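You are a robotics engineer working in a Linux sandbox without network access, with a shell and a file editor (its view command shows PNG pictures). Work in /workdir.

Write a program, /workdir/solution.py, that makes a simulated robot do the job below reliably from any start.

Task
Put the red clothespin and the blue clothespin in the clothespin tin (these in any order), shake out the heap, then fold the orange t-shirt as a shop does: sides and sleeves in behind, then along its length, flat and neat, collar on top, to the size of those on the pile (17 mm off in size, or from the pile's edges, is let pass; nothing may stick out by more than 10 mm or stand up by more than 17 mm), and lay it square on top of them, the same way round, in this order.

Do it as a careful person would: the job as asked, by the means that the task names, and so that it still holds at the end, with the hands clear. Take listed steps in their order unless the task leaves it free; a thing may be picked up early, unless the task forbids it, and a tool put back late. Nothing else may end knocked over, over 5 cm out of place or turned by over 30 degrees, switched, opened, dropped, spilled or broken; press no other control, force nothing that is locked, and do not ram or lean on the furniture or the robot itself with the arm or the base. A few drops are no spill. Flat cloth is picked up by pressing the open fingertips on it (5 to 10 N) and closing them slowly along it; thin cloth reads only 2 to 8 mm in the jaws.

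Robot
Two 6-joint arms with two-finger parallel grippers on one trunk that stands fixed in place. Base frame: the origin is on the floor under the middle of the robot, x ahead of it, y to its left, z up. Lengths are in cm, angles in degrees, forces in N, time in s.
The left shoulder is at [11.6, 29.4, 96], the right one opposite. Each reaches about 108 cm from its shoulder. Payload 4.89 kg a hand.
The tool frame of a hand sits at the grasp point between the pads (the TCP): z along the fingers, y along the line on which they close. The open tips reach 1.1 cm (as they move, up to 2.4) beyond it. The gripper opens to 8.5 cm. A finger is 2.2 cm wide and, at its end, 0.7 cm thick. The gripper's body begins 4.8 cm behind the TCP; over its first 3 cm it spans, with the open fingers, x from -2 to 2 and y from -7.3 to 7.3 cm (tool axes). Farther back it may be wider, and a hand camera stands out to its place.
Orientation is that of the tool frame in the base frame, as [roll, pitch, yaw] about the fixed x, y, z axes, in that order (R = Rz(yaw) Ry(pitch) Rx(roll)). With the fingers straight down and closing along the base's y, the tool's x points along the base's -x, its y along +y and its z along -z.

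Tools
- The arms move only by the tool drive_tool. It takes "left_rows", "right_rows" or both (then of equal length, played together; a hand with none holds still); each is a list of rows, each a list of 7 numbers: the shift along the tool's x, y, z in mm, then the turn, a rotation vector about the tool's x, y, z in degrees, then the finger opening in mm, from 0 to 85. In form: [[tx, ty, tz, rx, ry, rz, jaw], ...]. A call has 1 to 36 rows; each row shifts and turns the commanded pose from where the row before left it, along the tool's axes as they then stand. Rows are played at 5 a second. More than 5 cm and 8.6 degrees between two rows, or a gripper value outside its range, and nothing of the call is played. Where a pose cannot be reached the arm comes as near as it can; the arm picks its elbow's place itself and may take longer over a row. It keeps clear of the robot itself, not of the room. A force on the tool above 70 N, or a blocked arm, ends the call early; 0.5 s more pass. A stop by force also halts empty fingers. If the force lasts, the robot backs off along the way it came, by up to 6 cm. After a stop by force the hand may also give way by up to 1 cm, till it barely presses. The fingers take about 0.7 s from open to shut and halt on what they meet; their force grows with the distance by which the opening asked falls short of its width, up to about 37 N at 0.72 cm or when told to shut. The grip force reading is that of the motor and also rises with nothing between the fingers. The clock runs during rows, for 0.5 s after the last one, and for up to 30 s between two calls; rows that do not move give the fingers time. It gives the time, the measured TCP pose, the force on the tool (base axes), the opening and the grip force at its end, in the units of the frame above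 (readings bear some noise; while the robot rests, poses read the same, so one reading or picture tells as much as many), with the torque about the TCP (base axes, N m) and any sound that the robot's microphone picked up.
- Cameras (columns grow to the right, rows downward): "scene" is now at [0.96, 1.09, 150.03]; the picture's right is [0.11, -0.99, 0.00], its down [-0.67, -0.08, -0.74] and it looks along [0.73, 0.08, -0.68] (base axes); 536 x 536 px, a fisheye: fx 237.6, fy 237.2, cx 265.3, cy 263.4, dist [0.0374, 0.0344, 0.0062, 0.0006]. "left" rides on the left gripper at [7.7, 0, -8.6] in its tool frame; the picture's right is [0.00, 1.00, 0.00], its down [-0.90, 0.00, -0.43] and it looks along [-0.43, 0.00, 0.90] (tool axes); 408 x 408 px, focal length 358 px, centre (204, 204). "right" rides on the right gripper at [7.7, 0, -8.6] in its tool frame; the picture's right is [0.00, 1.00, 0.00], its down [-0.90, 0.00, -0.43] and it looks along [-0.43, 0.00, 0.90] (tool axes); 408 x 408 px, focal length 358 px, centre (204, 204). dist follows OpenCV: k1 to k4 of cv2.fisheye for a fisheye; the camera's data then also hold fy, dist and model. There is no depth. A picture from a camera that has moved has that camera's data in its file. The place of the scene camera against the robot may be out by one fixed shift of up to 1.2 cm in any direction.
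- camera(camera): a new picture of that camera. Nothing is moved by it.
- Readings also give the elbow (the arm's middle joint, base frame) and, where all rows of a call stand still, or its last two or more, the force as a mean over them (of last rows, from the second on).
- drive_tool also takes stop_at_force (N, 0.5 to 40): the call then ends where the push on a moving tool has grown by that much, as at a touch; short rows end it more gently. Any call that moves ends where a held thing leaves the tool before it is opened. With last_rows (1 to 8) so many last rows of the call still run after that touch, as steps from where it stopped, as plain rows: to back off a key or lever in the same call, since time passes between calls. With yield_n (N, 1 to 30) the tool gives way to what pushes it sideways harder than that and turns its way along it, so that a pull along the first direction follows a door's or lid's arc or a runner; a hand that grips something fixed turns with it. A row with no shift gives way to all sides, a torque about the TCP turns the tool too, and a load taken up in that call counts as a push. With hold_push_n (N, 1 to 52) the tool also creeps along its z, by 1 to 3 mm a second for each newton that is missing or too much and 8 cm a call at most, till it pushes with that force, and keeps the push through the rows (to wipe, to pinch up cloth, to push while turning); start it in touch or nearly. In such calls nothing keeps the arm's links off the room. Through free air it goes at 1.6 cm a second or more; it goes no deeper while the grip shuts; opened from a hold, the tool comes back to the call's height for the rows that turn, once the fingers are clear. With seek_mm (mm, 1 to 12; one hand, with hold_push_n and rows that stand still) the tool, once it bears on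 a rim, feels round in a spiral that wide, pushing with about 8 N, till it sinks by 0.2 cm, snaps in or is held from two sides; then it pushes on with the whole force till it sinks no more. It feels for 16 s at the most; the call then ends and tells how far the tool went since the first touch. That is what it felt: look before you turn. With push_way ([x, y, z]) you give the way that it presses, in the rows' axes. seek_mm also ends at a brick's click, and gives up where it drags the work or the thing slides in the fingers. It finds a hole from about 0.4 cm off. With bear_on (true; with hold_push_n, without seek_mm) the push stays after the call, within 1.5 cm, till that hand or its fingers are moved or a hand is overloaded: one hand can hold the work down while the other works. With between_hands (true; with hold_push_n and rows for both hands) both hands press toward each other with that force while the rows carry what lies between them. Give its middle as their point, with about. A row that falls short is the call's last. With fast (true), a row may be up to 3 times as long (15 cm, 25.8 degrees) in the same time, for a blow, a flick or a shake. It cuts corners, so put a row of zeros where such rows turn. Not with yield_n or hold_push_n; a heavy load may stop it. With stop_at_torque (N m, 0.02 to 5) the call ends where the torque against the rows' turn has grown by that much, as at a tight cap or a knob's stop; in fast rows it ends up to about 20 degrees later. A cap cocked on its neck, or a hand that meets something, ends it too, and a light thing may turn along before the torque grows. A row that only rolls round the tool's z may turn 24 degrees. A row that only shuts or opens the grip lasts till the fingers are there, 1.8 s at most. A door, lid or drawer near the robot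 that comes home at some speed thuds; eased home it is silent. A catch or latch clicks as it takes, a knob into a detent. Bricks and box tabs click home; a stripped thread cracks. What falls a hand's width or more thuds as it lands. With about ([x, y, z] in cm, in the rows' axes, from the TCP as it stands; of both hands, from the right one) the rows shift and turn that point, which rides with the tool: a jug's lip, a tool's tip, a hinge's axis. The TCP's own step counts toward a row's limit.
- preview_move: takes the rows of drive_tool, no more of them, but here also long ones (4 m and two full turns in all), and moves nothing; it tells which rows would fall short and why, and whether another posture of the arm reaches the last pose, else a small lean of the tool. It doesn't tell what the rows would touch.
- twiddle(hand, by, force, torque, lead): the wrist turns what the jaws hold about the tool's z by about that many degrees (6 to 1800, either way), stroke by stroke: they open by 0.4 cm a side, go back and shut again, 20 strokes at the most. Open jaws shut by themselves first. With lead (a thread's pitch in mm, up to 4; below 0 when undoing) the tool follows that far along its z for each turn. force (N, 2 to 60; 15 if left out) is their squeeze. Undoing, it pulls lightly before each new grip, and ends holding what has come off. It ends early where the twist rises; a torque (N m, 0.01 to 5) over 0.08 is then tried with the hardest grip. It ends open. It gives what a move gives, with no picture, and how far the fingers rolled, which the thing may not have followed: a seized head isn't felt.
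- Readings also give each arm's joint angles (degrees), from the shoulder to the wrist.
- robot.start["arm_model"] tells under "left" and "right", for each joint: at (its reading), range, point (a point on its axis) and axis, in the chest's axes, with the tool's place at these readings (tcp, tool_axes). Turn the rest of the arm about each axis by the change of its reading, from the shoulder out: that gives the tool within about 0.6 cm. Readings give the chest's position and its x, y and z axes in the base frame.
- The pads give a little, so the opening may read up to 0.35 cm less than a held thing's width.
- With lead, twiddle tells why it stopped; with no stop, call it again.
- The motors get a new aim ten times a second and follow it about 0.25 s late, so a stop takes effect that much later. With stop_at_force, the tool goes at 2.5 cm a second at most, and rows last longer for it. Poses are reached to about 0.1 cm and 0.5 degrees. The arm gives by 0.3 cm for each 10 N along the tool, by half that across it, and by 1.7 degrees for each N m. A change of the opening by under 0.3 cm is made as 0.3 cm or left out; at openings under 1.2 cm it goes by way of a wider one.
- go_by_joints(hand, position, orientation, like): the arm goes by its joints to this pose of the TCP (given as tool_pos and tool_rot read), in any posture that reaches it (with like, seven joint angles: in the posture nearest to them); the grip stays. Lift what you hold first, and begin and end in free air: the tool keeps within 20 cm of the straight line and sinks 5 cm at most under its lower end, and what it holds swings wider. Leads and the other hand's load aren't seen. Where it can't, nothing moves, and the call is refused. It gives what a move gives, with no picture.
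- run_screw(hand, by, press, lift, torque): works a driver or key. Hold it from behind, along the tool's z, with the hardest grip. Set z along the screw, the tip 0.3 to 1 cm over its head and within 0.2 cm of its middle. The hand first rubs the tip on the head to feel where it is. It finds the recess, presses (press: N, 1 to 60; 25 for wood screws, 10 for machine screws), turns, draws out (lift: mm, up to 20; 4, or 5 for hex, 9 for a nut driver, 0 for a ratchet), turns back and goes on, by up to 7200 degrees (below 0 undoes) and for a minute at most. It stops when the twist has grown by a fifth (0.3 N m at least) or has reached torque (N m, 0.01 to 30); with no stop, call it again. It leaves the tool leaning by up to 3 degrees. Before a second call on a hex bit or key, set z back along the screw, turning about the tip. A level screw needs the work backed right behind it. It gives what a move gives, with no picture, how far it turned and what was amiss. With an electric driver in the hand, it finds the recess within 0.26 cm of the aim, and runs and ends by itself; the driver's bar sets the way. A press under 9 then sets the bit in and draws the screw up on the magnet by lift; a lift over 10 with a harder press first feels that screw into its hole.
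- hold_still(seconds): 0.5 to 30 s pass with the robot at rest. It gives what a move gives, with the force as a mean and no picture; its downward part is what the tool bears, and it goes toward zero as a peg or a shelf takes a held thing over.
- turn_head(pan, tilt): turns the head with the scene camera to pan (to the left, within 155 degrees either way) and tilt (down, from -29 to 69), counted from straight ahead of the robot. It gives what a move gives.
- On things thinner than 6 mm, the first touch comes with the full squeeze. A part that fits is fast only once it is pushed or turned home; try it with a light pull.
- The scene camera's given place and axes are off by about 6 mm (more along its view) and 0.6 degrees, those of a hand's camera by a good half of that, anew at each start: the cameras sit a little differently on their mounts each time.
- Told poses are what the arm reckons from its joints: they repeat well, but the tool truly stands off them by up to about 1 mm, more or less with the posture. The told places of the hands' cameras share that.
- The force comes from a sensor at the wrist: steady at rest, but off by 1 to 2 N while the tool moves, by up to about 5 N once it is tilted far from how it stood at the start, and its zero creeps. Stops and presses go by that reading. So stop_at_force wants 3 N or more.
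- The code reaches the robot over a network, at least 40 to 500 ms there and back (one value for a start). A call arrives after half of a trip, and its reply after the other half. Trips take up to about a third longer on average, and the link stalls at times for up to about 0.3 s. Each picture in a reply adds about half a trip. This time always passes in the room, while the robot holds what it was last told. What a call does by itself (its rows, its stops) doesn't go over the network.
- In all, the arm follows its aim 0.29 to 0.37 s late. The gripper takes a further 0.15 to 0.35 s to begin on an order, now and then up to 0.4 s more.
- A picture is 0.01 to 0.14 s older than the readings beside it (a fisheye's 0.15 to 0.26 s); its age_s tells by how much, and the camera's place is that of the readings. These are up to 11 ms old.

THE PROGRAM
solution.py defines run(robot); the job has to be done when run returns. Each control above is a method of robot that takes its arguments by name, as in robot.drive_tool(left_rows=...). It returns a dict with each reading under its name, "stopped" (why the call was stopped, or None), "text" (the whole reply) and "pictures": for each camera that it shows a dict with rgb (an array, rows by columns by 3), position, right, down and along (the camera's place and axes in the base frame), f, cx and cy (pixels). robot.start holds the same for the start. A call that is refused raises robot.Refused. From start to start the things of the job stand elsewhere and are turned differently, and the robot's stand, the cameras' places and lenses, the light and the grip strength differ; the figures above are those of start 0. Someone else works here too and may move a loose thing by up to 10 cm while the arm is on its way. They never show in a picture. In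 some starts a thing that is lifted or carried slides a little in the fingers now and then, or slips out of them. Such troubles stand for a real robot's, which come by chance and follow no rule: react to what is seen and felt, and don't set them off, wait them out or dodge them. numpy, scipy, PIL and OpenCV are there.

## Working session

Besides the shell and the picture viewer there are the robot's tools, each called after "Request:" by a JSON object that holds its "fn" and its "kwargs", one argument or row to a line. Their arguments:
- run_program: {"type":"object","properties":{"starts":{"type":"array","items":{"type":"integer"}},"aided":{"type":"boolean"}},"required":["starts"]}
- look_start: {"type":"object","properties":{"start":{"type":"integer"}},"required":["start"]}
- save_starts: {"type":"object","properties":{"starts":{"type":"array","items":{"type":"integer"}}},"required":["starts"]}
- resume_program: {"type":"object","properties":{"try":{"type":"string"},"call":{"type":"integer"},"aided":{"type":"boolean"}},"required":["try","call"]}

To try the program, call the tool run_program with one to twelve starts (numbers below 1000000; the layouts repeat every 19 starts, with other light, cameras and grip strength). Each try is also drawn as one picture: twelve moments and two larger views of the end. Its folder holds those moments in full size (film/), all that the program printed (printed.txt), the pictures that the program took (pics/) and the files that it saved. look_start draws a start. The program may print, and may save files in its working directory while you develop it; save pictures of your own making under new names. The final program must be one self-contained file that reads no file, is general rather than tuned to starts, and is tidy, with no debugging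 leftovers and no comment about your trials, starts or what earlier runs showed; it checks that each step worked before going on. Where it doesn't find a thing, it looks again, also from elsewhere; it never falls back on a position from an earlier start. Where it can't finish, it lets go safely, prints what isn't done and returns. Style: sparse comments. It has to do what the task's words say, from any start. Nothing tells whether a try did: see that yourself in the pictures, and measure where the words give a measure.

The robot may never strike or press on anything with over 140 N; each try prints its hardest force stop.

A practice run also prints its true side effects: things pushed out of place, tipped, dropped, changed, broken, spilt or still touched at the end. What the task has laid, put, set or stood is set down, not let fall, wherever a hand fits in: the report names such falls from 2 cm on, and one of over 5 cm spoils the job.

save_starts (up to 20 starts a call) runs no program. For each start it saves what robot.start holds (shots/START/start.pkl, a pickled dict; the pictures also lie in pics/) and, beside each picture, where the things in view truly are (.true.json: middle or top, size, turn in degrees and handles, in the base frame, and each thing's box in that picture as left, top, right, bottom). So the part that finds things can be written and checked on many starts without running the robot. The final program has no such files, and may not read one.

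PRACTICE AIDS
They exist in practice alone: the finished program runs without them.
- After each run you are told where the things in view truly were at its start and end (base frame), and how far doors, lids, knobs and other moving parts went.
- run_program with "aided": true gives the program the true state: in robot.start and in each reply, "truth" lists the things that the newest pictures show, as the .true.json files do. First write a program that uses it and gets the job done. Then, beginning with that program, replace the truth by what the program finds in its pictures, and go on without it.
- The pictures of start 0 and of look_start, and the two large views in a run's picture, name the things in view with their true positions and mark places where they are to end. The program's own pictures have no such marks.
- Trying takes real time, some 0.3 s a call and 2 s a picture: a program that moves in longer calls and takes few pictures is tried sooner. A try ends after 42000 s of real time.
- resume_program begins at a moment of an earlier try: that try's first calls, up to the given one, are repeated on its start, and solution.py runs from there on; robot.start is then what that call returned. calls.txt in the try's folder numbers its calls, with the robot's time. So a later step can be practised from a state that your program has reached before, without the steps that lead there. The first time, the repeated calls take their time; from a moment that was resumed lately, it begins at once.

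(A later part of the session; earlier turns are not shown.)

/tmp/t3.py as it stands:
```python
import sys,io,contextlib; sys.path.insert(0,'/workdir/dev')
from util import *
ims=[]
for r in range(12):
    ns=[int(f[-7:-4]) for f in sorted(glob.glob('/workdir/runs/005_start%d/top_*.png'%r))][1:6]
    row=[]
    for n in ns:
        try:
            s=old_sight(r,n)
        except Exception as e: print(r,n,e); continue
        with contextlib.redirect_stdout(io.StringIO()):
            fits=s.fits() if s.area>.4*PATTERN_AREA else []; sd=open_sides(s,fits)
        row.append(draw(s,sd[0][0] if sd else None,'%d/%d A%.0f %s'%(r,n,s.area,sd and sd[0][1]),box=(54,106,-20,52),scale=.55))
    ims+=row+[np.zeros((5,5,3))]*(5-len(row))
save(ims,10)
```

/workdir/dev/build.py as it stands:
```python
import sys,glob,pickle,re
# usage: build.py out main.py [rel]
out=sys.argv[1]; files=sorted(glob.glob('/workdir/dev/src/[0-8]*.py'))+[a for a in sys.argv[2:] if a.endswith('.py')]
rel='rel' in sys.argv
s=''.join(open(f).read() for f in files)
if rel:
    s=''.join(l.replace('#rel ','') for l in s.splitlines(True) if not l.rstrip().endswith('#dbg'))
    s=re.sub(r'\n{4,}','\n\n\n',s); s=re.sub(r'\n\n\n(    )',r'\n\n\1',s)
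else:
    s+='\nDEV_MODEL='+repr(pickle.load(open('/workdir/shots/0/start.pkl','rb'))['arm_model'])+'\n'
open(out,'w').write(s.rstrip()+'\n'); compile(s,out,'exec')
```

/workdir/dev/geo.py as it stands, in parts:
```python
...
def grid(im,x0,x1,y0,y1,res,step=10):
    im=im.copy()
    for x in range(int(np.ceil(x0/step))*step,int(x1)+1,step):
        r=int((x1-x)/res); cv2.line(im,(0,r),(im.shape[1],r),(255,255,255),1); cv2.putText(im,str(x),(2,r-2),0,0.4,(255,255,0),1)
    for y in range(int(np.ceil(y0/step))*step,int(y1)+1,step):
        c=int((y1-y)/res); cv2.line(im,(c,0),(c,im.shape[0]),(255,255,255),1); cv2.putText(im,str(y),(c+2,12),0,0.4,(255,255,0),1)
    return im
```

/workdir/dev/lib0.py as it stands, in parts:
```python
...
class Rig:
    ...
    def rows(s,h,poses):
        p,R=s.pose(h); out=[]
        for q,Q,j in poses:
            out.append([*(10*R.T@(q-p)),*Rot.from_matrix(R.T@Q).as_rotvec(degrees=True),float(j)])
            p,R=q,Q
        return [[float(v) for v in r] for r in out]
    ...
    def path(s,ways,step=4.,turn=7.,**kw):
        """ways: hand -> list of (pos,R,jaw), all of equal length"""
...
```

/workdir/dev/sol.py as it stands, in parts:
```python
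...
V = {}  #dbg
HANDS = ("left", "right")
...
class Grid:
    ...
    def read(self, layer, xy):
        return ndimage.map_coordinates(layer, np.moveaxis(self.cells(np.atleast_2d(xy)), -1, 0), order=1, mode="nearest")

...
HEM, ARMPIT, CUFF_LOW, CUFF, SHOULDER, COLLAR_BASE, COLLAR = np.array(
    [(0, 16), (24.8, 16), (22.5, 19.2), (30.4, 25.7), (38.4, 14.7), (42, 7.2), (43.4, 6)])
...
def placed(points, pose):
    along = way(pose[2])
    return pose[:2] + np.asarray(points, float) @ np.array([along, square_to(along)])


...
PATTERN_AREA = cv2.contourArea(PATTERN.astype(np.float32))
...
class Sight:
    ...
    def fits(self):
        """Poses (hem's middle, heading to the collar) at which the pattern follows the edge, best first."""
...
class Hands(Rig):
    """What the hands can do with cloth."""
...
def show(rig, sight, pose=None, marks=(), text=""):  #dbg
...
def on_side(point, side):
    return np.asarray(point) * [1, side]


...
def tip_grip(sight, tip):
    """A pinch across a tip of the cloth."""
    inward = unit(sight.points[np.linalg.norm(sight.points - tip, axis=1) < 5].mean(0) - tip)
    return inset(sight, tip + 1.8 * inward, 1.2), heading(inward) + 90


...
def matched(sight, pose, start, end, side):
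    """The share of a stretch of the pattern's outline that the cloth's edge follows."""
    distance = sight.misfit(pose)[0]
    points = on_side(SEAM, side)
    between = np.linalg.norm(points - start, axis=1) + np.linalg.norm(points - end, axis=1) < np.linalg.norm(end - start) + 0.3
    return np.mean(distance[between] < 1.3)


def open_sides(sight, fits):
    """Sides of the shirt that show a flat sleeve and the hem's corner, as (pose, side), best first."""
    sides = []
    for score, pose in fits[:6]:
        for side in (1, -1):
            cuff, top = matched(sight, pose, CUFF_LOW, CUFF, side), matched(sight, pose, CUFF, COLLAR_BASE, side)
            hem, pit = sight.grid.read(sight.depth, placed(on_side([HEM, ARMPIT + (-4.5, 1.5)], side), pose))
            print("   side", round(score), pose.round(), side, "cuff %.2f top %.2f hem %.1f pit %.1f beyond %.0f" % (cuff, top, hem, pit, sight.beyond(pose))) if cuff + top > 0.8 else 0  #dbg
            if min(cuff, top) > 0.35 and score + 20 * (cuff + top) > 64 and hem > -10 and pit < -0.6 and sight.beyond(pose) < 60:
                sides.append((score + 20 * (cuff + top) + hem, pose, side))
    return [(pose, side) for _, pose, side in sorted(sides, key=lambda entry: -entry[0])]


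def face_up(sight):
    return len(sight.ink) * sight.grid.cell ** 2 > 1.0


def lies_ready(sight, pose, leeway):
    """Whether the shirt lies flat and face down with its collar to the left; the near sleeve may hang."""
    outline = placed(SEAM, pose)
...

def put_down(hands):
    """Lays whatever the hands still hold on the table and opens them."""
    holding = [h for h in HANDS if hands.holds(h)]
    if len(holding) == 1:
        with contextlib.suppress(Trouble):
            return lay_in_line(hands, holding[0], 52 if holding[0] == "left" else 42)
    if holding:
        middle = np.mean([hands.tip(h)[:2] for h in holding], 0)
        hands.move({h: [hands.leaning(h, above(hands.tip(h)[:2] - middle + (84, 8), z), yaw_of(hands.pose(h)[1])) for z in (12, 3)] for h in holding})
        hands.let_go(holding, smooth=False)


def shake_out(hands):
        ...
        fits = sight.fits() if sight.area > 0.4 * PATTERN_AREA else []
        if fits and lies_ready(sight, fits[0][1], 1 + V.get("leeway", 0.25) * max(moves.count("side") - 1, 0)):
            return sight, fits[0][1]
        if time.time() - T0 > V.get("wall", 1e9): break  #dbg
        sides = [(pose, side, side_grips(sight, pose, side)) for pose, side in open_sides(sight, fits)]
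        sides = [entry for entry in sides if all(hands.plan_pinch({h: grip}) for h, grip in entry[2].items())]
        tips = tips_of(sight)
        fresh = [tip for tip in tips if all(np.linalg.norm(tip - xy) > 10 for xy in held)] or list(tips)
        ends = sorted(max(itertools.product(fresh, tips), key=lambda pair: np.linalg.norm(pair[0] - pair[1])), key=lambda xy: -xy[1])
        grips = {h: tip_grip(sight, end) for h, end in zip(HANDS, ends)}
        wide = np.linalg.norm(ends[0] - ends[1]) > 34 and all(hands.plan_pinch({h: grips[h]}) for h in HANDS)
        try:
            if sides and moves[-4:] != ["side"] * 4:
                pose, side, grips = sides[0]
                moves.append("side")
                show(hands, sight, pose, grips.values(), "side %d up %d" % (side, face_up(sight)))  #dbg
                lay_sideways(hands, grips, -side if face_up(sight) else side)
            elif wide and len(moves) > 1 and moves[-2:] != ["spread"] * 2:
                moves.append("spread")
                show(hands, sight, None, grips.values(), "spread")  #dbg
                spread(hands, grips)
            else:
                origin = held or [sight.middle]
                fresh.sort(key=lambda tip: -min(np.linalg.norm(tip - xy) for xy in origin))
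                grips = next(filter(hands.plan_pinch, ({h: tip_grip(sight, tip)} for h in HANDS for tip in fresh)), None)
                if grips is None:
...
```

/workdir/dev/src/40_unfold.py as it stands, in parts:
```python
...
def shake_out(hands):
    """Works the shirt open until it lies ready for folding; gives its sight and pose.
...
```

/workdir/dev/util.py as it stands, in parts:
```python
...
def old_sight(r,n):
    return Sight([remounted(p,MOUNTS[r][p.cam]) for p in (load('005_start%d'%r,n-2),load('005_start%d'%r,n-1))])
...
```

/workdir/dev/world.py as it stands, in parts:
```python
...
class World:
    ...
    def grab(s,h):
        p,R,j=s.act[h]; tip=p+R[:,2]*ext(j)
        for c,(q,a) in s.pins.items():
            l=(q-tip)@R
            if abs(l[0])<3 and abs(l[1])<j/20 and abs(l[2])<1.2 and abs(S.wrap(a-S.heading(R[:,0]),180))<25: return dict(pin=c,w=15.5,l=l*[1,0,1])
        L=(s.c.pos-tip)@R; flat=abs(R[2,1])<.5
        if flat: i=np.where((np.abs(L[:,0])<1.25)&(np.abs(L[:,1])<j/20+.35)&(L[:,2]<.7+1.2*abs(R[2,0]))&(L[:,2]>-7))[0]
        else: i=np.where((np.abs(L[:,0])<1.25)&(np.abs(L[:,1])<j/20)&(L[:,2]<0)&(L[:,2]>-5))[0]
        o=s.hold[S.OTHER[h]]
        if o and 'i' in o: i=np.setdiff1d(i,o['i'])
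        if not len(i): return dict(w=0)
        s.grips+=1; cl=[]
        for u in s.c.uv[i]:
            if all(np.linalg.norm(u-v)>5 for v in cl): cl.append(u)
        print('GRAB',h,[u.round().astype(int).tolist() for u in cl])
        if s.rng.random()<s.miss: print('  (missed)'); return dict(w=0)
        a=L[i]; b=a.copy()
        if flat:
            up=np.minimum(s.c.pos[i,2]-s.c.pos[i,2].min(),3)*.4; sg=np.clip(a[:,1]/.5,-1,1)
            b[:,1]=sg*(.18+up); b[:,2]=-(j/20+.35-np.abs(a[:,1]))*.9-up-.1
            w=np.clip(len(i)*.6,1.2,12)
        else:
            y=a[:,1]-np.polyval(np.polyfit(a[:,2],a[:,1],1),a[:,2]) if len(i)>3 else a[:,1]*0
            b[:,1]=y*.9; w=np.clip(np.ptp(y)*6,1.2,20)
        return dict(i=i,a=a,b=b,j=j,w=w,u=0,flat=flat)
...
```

View /tmp/o.png

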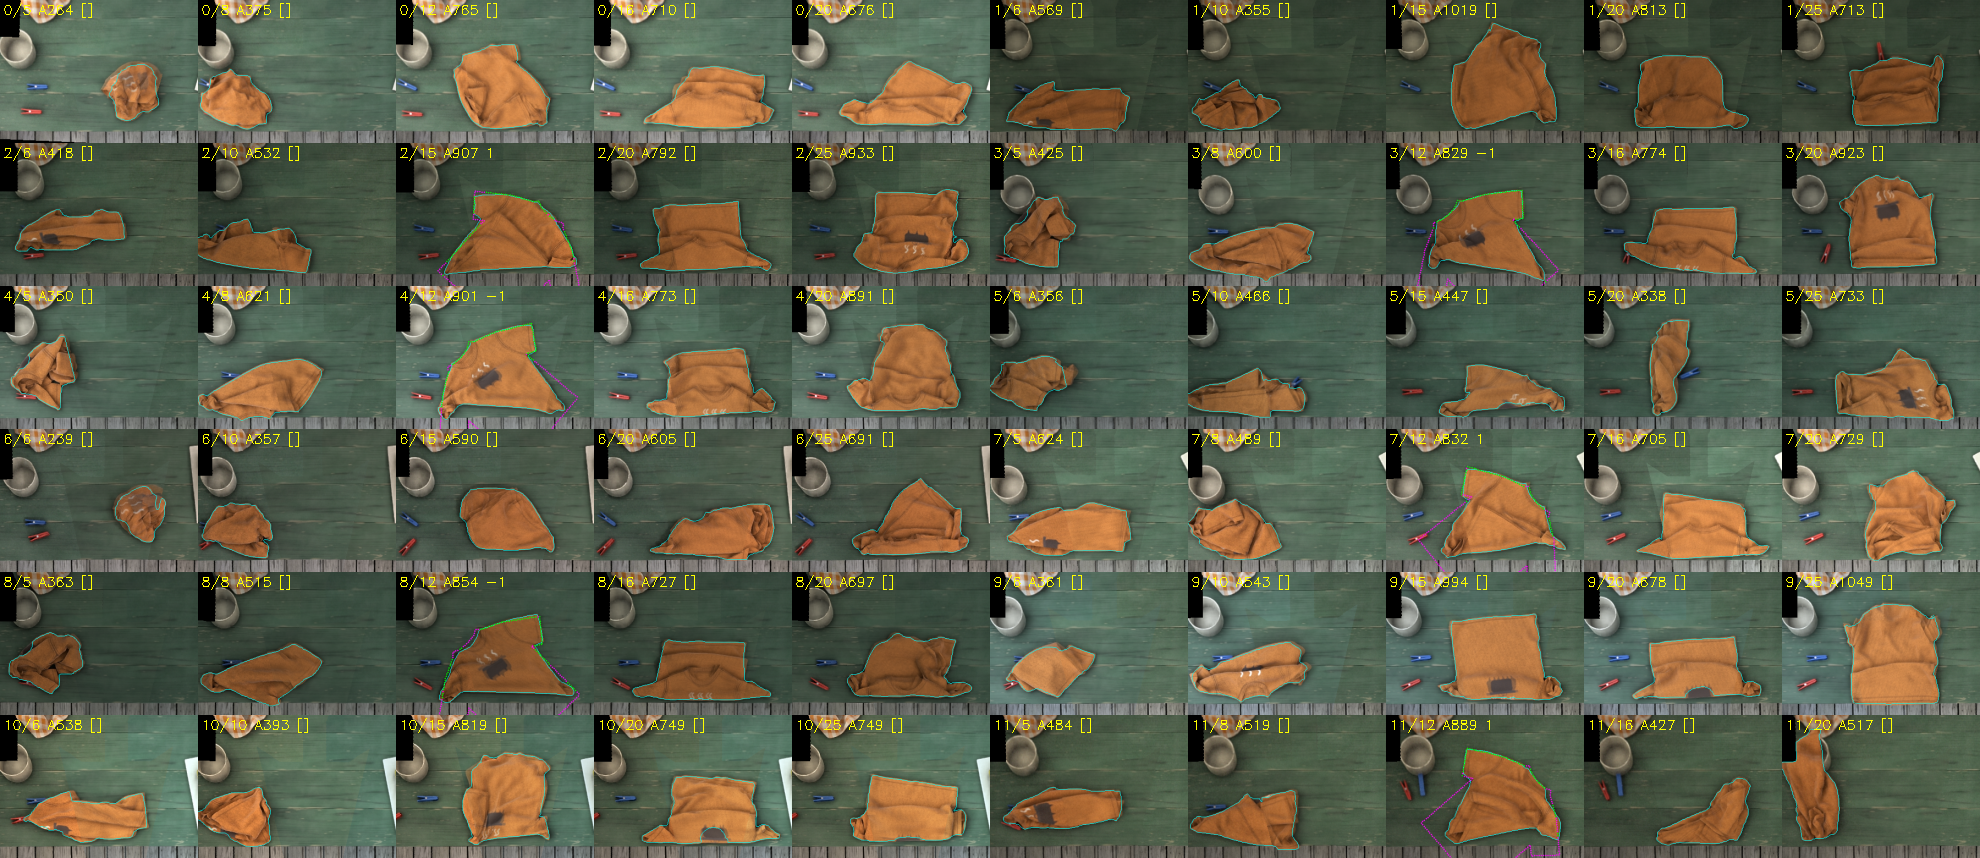

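```bash
cd /workdir; python3 - <<'E'
p='dev/src/40_unfold.py'; s=open(p).read()
a=s.index('def open_sides'); b=s.index('def face_up')
s=s[:a]+'''def open_sides(sight, fits):
    """Sides of the shirt that can be told by a flat sleeve or by the hem, as (pose, side), best first."""
    sides = []
    for score, pose in fits[:6]:
        beyond = sight.beyond(pose)
        hem = matched(sight, pose, on_side(HEM, -1), HEM, 1) + np.mean([matched(sight, pose, HEM, HEM + (14, 0), side) for side in (1, -1)])
        for side in (1, -1):
            cuff, top = matched(sight, pose, CUFF_LOW, CUFF, side), matched(sight, pose, CUFF, COLLAR_BASE, side)
            corner, pit, sleeve = sight.grid.read(sight.depth, placed(on_side([HEM, ARMPIT + (-4.5, 1.5), CUFF], side), pose))
            by_sleeve = min(cuff, top) > 0.35 and score + 20 * (cuff + top) > 64 and corner > -10 and pit < -0.6 and beyond < 60
            by_hem = hem > 1.3 and score > 36 and beyond < 110 and sleeve > -8
            by_body = score > max(48, fits[0][0] - 1) and sight.area > 0.72 * PATTERN_AREA
            print("   side", round(score), pose.round(), side, "cuff %.2f top %.2f hem %.2f corner %.1f pit %.1f sleeve %.1f beyond %.0f" % (cuff, top, hem, corner, pit, sleeve, beyond), by_sleeve, by_hem, by_body) if cuff + top > 0.8 or hem > 1 or score == fits[0][0] else 0  #dbg
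            if by_sleeve or by_hem or by_body:
                sides.append((score + 20 * (cuff + top + by_sleeve) + corner + sleeve, pose, side))
    return [(pose, side) for _, pose, side in sorted(sides, key=lambda entry: -entry[0])]


'''+s[b:]
s=s.replace('''        ends = sorted(max(itertools.product(fresh, tips), key=lambda pair: np.linalg.norm(pair[0] - pair[1])), key=lambda xy: -xy[1])
        grips = {h: tip_grip(sight, end) for h, end in zip(HANDS, ends)}
        wide = np.linalg.norm(ends[0] - ends[1]) > 34 and''','''        ends = farthest(fresh, fresh)
        across = moves[-1:] != ["line"] and np.linalg.norm(ends[0] - ends[1]) > 29
        ends = ends if across else farthest(fresh, tips)
        grips = {h: tip_grip(sight, end) for h, end in zip(HANDS, ends)}
        wide = (across or np.linalg.norm(ends[0] - ends[1]) > 34) and''')
s=s.replace('''def put_down(hands):''','''def farthest(some, others):
    """The two points that lie farthest apart, the left one first."""
    return sorted(max(itertools.product(some, others), key=lambda pair: np.linalg.norm(pair[0] - pair[1])), key=lambda xy: -xy[1])


def put_down(hands):''')
s=s.replace('''moves[-2:] != ["spread"] * 2:''','''moves[-2 - across:] != ["spread"] * (2 + across):''')
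s=s.replace('''across = moves[-1:] != ["line"] and np.linalg.norm(ends[0] - ends[1]) > 29''','''across = moves[-1:] != ["line"] and float(np.linalg.norm(ends[0] - ends[1])) > 29''')
open(p,'w').write(s)
p='dev/world.py'; s=open(p).read()
s=s.replace("            w=np.clip(len(i)*.6,1.2,12)\n","            w=np.clip(len(i)*.6,1.2,12)\n            if j<32 and os.environ.get('GENTLE'):\n                k=np.abs(a[:,1])<max(.9,np.abs(a[:,1]).min()+.01); i=i[k]; a=a[k]; b=a*[1,.85,1]+[0,0,-.2]\n")
open(p,'w').write(s)
E
sed -i 's/        row.append(draw(s,sd/        if sd:\n            for xy,c in side_grips(s,*sd[0]).values(): cv2.circle(s.rgb,tuple(map(int,px(s.grid,xy))),6,(0,0,255),-1)\n        row.append(draw(s,sd/' /tmp/t3.py; python3 dev/build.py dev/sol.py; python3 /tmp/t3.py
```

```text
(no output)
```

View /tmp/o.png

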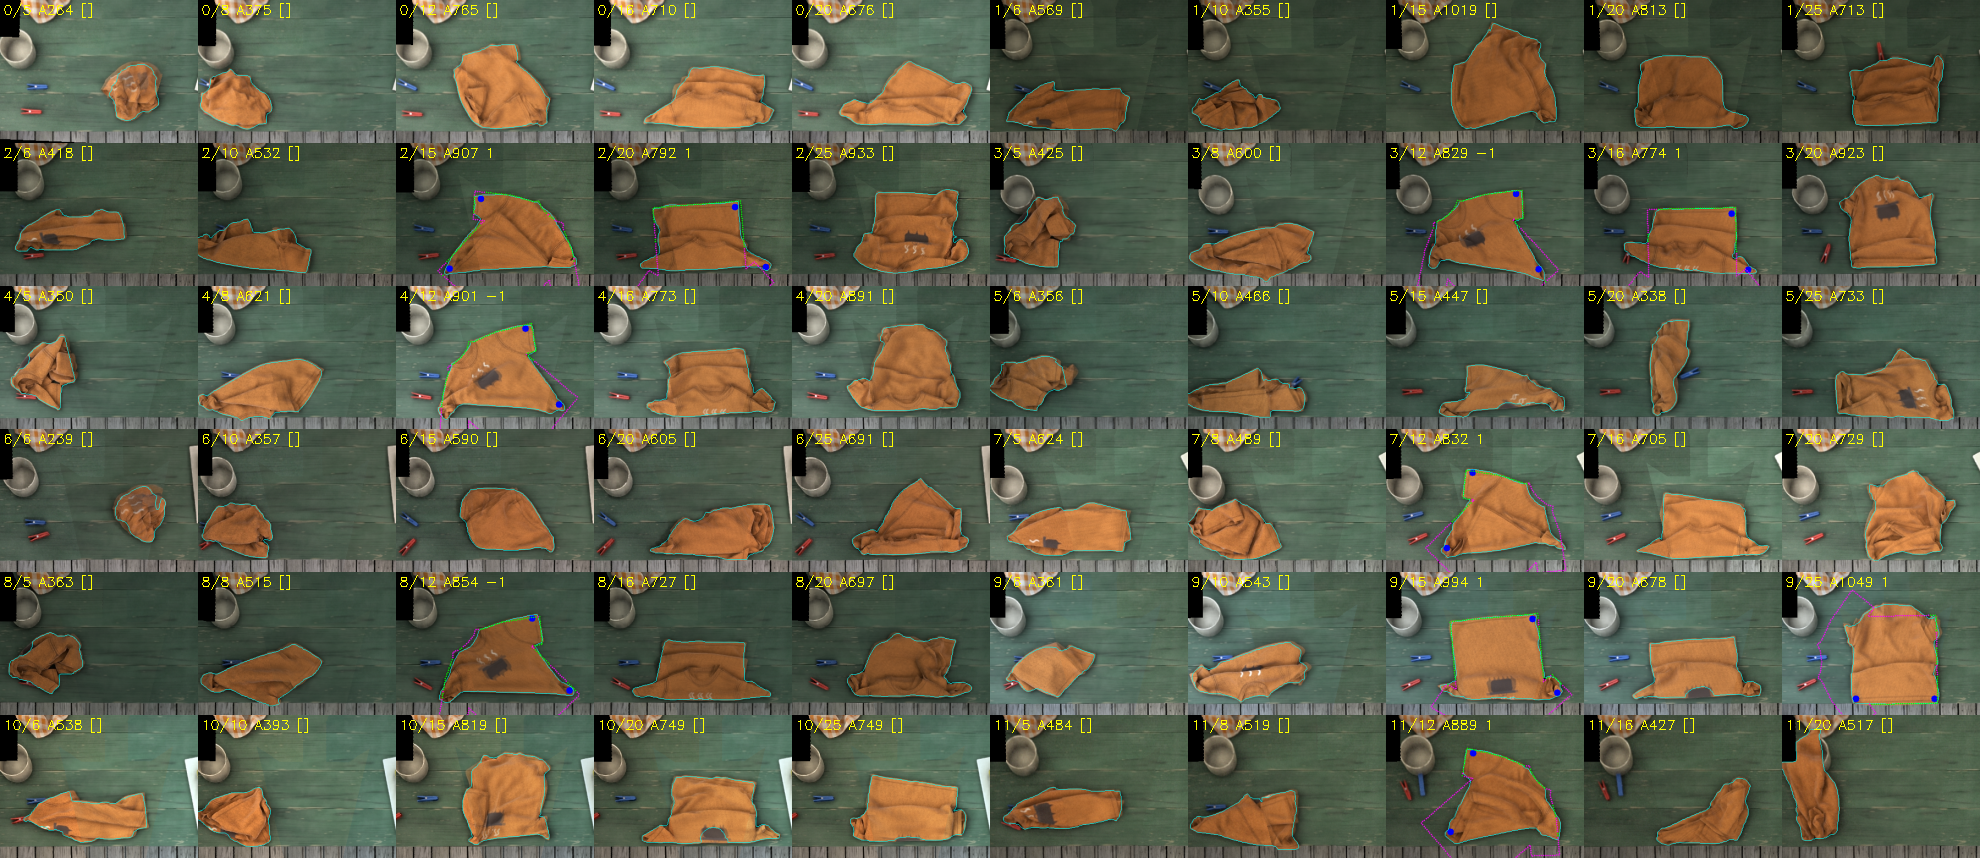

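```bash
cd /workdir; cat > /tmp/t4.py <<'E'
import sys; sys.path.insert(0,'/workdir/dev')
from util import *
for r,n in ((4,16),(7,16),(8,16),(9,20),(10,20),(2,25),(1,20),(9,25),(10,25),(3,20),(1,15)):
    s=old_sight(r,n); print(r,n,round(s.area))
    for sc,p in s.fits()[:4]:
        print('   ',round(sc),p.round(),'hem %.2f'%matched(s,p,on_side(HEM,-1),HEM,1),[round(float(matched(s,p,HEM,HEM+(12,0),k)),2) for k in (1,-1)],round(s.beyond(p)),s.grid.read(s.depth,placed([CUFF,on_side(CUFF,-1)],p)).round(1))
E
python3 /tmp/t4.py
```

```text
4 16 773
    31 [59.  9.  3.] hem 1.00 [0.56, 0.4] 65 [-14.2 -14.9]
    31 [ 74.  26. 274.] hem 0.45 [0.0, 1.0] 28 [-18.8  -8.2]
    29 [ 82.  13. 187.] hem 0.82 [0.88, 0.0] 56 [-6.6 -9.1]
    27 [77. -4. 96.] hem 0.50 [0.94, 0.0] 51 [ -6.6 -19.4]
7 16 705
    38 [60.  7.  2.] hem 1.00 [0.5, 0.0] 45 [-12.9 -18. ]
    35 [ 81.   6. 172.] hem 0.88 [0.25, 1.0] 38 [-8.8 -8.4]
    34 [ 75.  23. 271.] hem 0.53 [0.0, 1.0] 30 [-22.7  -8.2]
    34 [ 67.  24. 263.] hem 0.55 [1.0, 0.0] 20 [-11.   -7.7]
8 16 727
    40 [60. 13. -0.] hem 1.00 [0.56, 0.47] 62 [-16. -14.]
    38 [ 81.  13. 179.] hem 0.93 [1.0, 0.4] 62 [-8.6 -9.1]
    33 [65. -3. 90.] hem 0.45 [0.0, 1.0] 34 [-7.8 -9.5]
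    33 [76. -3. 90.] hem 0.47 [0.94, 0.0] 35 [ -7.8 -20.3]
9 20 678
    45 [ 81.  13. 185.] hem 1.00 [1.0, 1.0] 44 [-9.  -8.3]
    33 [61. 11.  3.] hem 0.68 [0.5, 0.53] 47 [-14.8 -14.5]
    33 [ 64.  27. 275.] hem 0.47 [1.0, 0.0] 18 [-10.2  -8.8]
    31 [66. -4. 93.] hem 0.40 [0.0, 1.0] 35 [ -8.3 -10.3]
10 20 749
    34 [ 83.   7. 175.] hem 0.93 [0.19, 1.0] 53 [-9.1 -5.5]
    28 [ 83.   6. 169.] hem 0.65 [0.25, 0.73] 33 [-9.  -3.5]
    27 [60.  9.  1.] hem 0.70 [0.31, 0.6] 67 [-14.5 -13.7]
    27 [ 68.  24. 266.] hem 0.57 [1.0, 0.0] 43 [-10.5  -7.6]
2 25 933
    31 [100.  14. 197.] hem 0.00 [0.0, 0.0] 10 [-11.1  -1.2]
    30 [ 79.  -9. 101.] hem 0.47 [0.88, 0.0] 0 [ -6.6 -11.4]
    29 [ 78.  24. 250.] hem 0.53 [0.06, 1.0] 3 [-6.1 -7.9]
    29 [ 72.  22. 267.] hem 0.50 [1.0, 0.0] 50 [-8.3 -9.5]
1 20 813
    45 [60. 17. -0.] hem 1.00 [1.0, 0.47] 36 [-13.6 -15.3]
    39 [ 76.  32. 268.] hem 0.72 [0.0, 1.0] 0 [-17.1  -7.8]
    35 [ 86.  17. 179.] hem 0.65 [0.44, 0.2] 22 [ -6.1 -11.4]
    34 [ 71.  32. 265.] hem 0.72 [0.56, 0.0] 0 [-11.7  -7.6]
9 25 1049
    55 [58. 11.  1.] hem 1.00 [1.0, 0.8] 0 [ -8.  -10.2]
    40 [74. -4. 91.] hem 0.95 [1.0, 0.4] 40 [-6.1 -9.8]
    38 [ 51.  11. 361.] hem 0.00 [0.38, 0.4] 1 [-8.9 -9.5]
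    36 [ 74.  27. 270.] hem 0.65 [0.0, 1.0] 45 [-9.6 -6.2]
10 25 749
    46 [ 82.   7. 172.] hem 1.00 [0.75, 1.0] 47 [-11.2 -10. ]
    34 [ 68.  25. 262.] hem 0.45 [1.0, 0.0] 24 [-9.7 -8.4]
    30 [61.  8.  1.] hem 0.95 [0.19, 0.2] 56 [-13.1 -15.3]
    30 [ 61.   9. 356.] hem 0.62 [0.38, 0.13] 65 [-13.8 -14.8]
3 20 923
    51 [61. 12.  3.] hem 0.97 [0.94, 1.0] 0 [ -9.6 -11.2]
    48 [78. -3. 94.] hem 0.82 [1.0, 0.2] 1 [ -8.5 -11.8]
    46 [ 77.  27. 271.] hem 0.60 [0.5, 1.0] 9 [-14.2  -9.7]
    34 [ 60.  35. 312.] hem 0.00 [0.0, 0.0] 8 [-10.7  -1. ]
1 15 1019
    36 [ 73.  29. 286.] hem 0.45 [0.0, 0.87] 1 [-10.4  -4.3]
    31 [64.  6. 18.] hem 0.75 [0.06, 1.0] 77 [-12.4 -11.4]
    31 [ 62.  30. 302.] hem 0.00 [0.0, 0.0] 1 [-5.4 -5.7]
    29 [ 84.  -5. 108.] hem 0.75 [0.38, 0.0] 35 [ -7.9 -16. ]
```

```bash
cd /workdir; python3 - <<'E'
p='dev/src/40_unfold.py'; s=open(p).read()
s=s.replace('''        hem = matched(sight, pose, on_side(HEM, -1), HEM, 1) + np.mean([matched(sight, pose, HEM, HEM + (14, 0), side) for side in (1, -1)])
''','''        hem = min(matched(sight, pose, on_side(HEM, -1), HEM, 1), max(matched(sight, pose, HEM, HEM + (12, 0), side) for side in (1, -1)))
''')
s=s.replace("by_hem = hem > 1.3 and score > 36 and beyond < 110 and sleeve > -8","by_hem = hem > 0.78 and score > max(28, fits[0][0] - 4) and beyond < 110 and sleeve > -10")
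s=s.replace("or hem > 1 or","or hem > 0.7 or").replace("+ corner + sleeve, pose","+ (corner + sleeve) / 2, pose")
open(p,'w').write(s)
E
cat > /tmp/x3.py <<'E'
def flatness(c):
    P=c.pos; m=(np.abs(c.uv[:,0])<16.1); A=c.uv[m][:,::-1]; B=P[m,:2]; a,b=A.mean(0),B.mean(0); U,_,W=np.linalg.svd((A-a).T@(B-b)); e=np.linalg.norm((c.uv[:,::-1]-a)@U@W+b-P[:,:2],axis=1)
    far=(~m)&(P[:,0]>80)
    return 'rms %.2f max %.1f farsleeve %.1f'%(np.sqrt((e[m]**2).mean()),e[m].max(),e[far].max())
def experiment(robot,k):
    import os
    h=Hands(robot); V['rounds']=9; V.update(eval(os.environ.get('VV','{}'))); s,p=shake_out(h); show(h,s,p,(),'ready'); return flatness(robot.c)
E
time GENTLE=1 python3 dev/sim.py /tmp/x3.py "pins_done=True,bend=1.1,mu=.4" 0 1 2 3 4 5 6 7 2>&1 | cut -c1-200; for k in 0 1 2 3 4 5 6 7; do echo $k $(grep -E "^GRAB|^SIGHT.*(True|False) [a-z]" /tmp/m/start$k/log.txt | sed -E 's/SIGHT [0-9]+ [0-9]+ \w+ /|/; s/GRAB (l|r)[a-z]+ /\1/; s/, /,/g'); done
cat > dev/rows.py <<'E'
import sys,glob,cv2,numpy as np
# rows.py scale first count dirs...   one row of top views per dir
scale,first,n=float(sys.argv[1]),int(sys.argv[2]),int(sys.argv[3]); rows=[]
for d in sys.argv[4:]:
    fs=sorted(glob.glob(d+'/top_*.png'))[first:][:n]; ims=[]
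    for f in fs:
        im=cv2.imread(f)[:305,:400]; im=cv2.resize(im,None,fx=scale,fy=scale,interpolation=cv2.INTER_AREA); cv2.putText(im,d.split('start')[-1]+'/'+f[-6:-4],(2,12),0,0.42,(0,255,255),1); ims.append(im)
    if ims: rows.append(np.hstack(ims+[ims[0]*0]*(n-len(ims))))
cv2.imwrite('/tmp/o.png',np.vstack(rows))
E
python3 dev/rows.py .52 2 8 /tmp/m/start{0,1,2,3,4,5,6,7}
```

```text
1 t189 busy116 real57 grips14 rms 1.04 max 7.8 farsleeve 7.3 []
0 t205 busy122 real65 grips15 EXC Trouble('the t-shirt did not come to lie open') @shake_out []
3 t198 busy116 real66 grips13 EXC Trouble('the t-shirt did not come to lie open') @shake_out []
2 t246 busy153 real79 grips16 EXC Trouble('the t-shirt did not come to lie open') @shake_out []
4 t195 busy115 real66 grips14 EXC Trouble('the t-shirt did not come to lie open') @shake_out []
5 t215 busy131 real68 grips16 EXC Trouble('the t-shirt did not come to lie open') @shake_out []
6 t143 busy85 real46 grips10 rms 0.59 max 1.4 farsleeve 6.5 []
7 t221 busy136 real71 grips15 EXC Trouble('the t-shirt did not come to lie open') @shake_out []
0 |line l[[-22,26]] |line l[[16,3],[16,8],[22,34]] |spread l[[16,0],[25,31],[18,36],[18,29]] r[[-22,34],[-24,28]] |line l[[-16,1]] |spread l[[-16,4]] r[[4,42],[-2,42]] |spread l[[-15,1]] r[[16,23],[21,25]] |side 1 up 1 l[[-24,32]] r[[-16,3]] |side -1 up 0 l[[-20,35],[-25,31]] r[[-16,14]] |spread l[[4,41]] r[[16,8],[13,1]]
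1 |line l[[6,0],[1,1]] |line l[[-4,42],[-8,41]] |spread l[[-4,42],[-8,41]] r[[-9,0],[13,0]] |spread l[[7,42]] r[[16,0],[16,6],[-13,0],[-6,0]] |side -1 up 0 l[[-24,32]] r[[-16,3],[13,1],[-11,4]] |side -1 up 0 l[[-22,34],[-25,29]] r[[-16,4],[-9,4]] |side -1 up 0 l[[-24,32]] r[[-16,1],[-9,4]] |side -1 up 0 l[[-22,34],[-26,30]] r[[-16,1],[-10,1]] |ready
2 |line l[[15,38]] |line l[[-15,1]] |spread l[[-16,6],[-16,0],[-10,1]] r[[24,28],[13,39],[19,33]] |spread l[[-16,3],[-10,1]] r[[-5,43]] |side 1 up 0 r[[16,1]] l[[24,32]] |side -1 up 0 r[[16,25]] l[[-12,28],[-14,34]] |side -1 up 0 l[[23,27]] r[[16,1]] |side 1 up 0 l[[-17,37],[-14,29]] r[[-14,2]] |spread l[[21,25],[25,31]] r[[-16,1]]
3 |line l[[16,0]] |line l[[-24,32]] |spread l[[-23,33]] r[[16,1]] |spread l[[-7,42]] r[[16,1]] |line l[[24,28],[-16,14]] |line l[[16,1]] |spread l[[16,1],[9,0]] r[[-8,41],[-20,33]] |line l[[26,30],[22,34],[17,37]] |spread l[[26,30],[22,34],[17,37]] r[[-22,29]]
4 |line l[[16,0],[8,41],[4,42],[-7,39]] |line l[[-16,11],[-16,3]] |spread l[[-16,11],[-16,3],[-12,0]] r[[25,31],[20,35]] |spread l[[-25,31]] r[[26,30],[20,35]] |line l[[-16,3]] |spread l[[-16,6],[-12,0]] r[[24,28],[20,35]] |spread l[[-1,0],[-1,5]] r[[24,28],[19,36]] |line l[[-24,32],[-23,27]] |spread l[[-23,33],[-24,28]] r[[24,28],[20,35]]
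5 |line l[[16,12],[11,40],[14,33]] |line l[[-16,1]] |spread l[[-16,6],[-13,0]] r[[24,32]] |side 1 up 1 l[[-24,32]] r[[-16,6],[-10,0]] |side -1 up 0 l[[-20,35],[-25,31]] r[[-16,10],[-11,7]] |side -1 up 0 l[[-22,34]] r[[-16,8]] |side -1 up 0 l[[-22,34]] r[[-16,8]] |spread l[[-16,35]] r[[16,0],[16,6]] |spread l[[-24,32]] r[[22,26],[22,31]]
6 |line l[[-16,12]] |line l[[25,29]] |spread l[[23,27],[24,32]] r[[-23,27]] |spread l[[15,0]] r[[-24,32],[-23,27],[-19,30]] |side 1 up 0 l[[24,32]] r[[16,1]] |side -1 up 0 l[[-23,33]] r[[-16,3]] |ready
7 |line l[[4,42],[-4,42]] |line l[[16,0],[-13,0],[9,0]] |spread l[[16,0],[-16,1],[9,0]] r[[1,42],[-5,43]] |line l[[-25,31]] |spread l[[-23,33],[-24,28]] r[[25,29]] |spread l[[-22,34],[-24,28]] r[[16,0]] |side -1 up 1 l[[25,29]] r[[16,3],[12,0]] |side -1 up 0 l[[-23,33],[-24,28]] r[[-16,10],[-16,4]] |side -1 up 0 r[[12,40]] l[[-19,36],[-22,28]]
real	4m36.587s
user	8m31.652s
sys	0m1.447s
```

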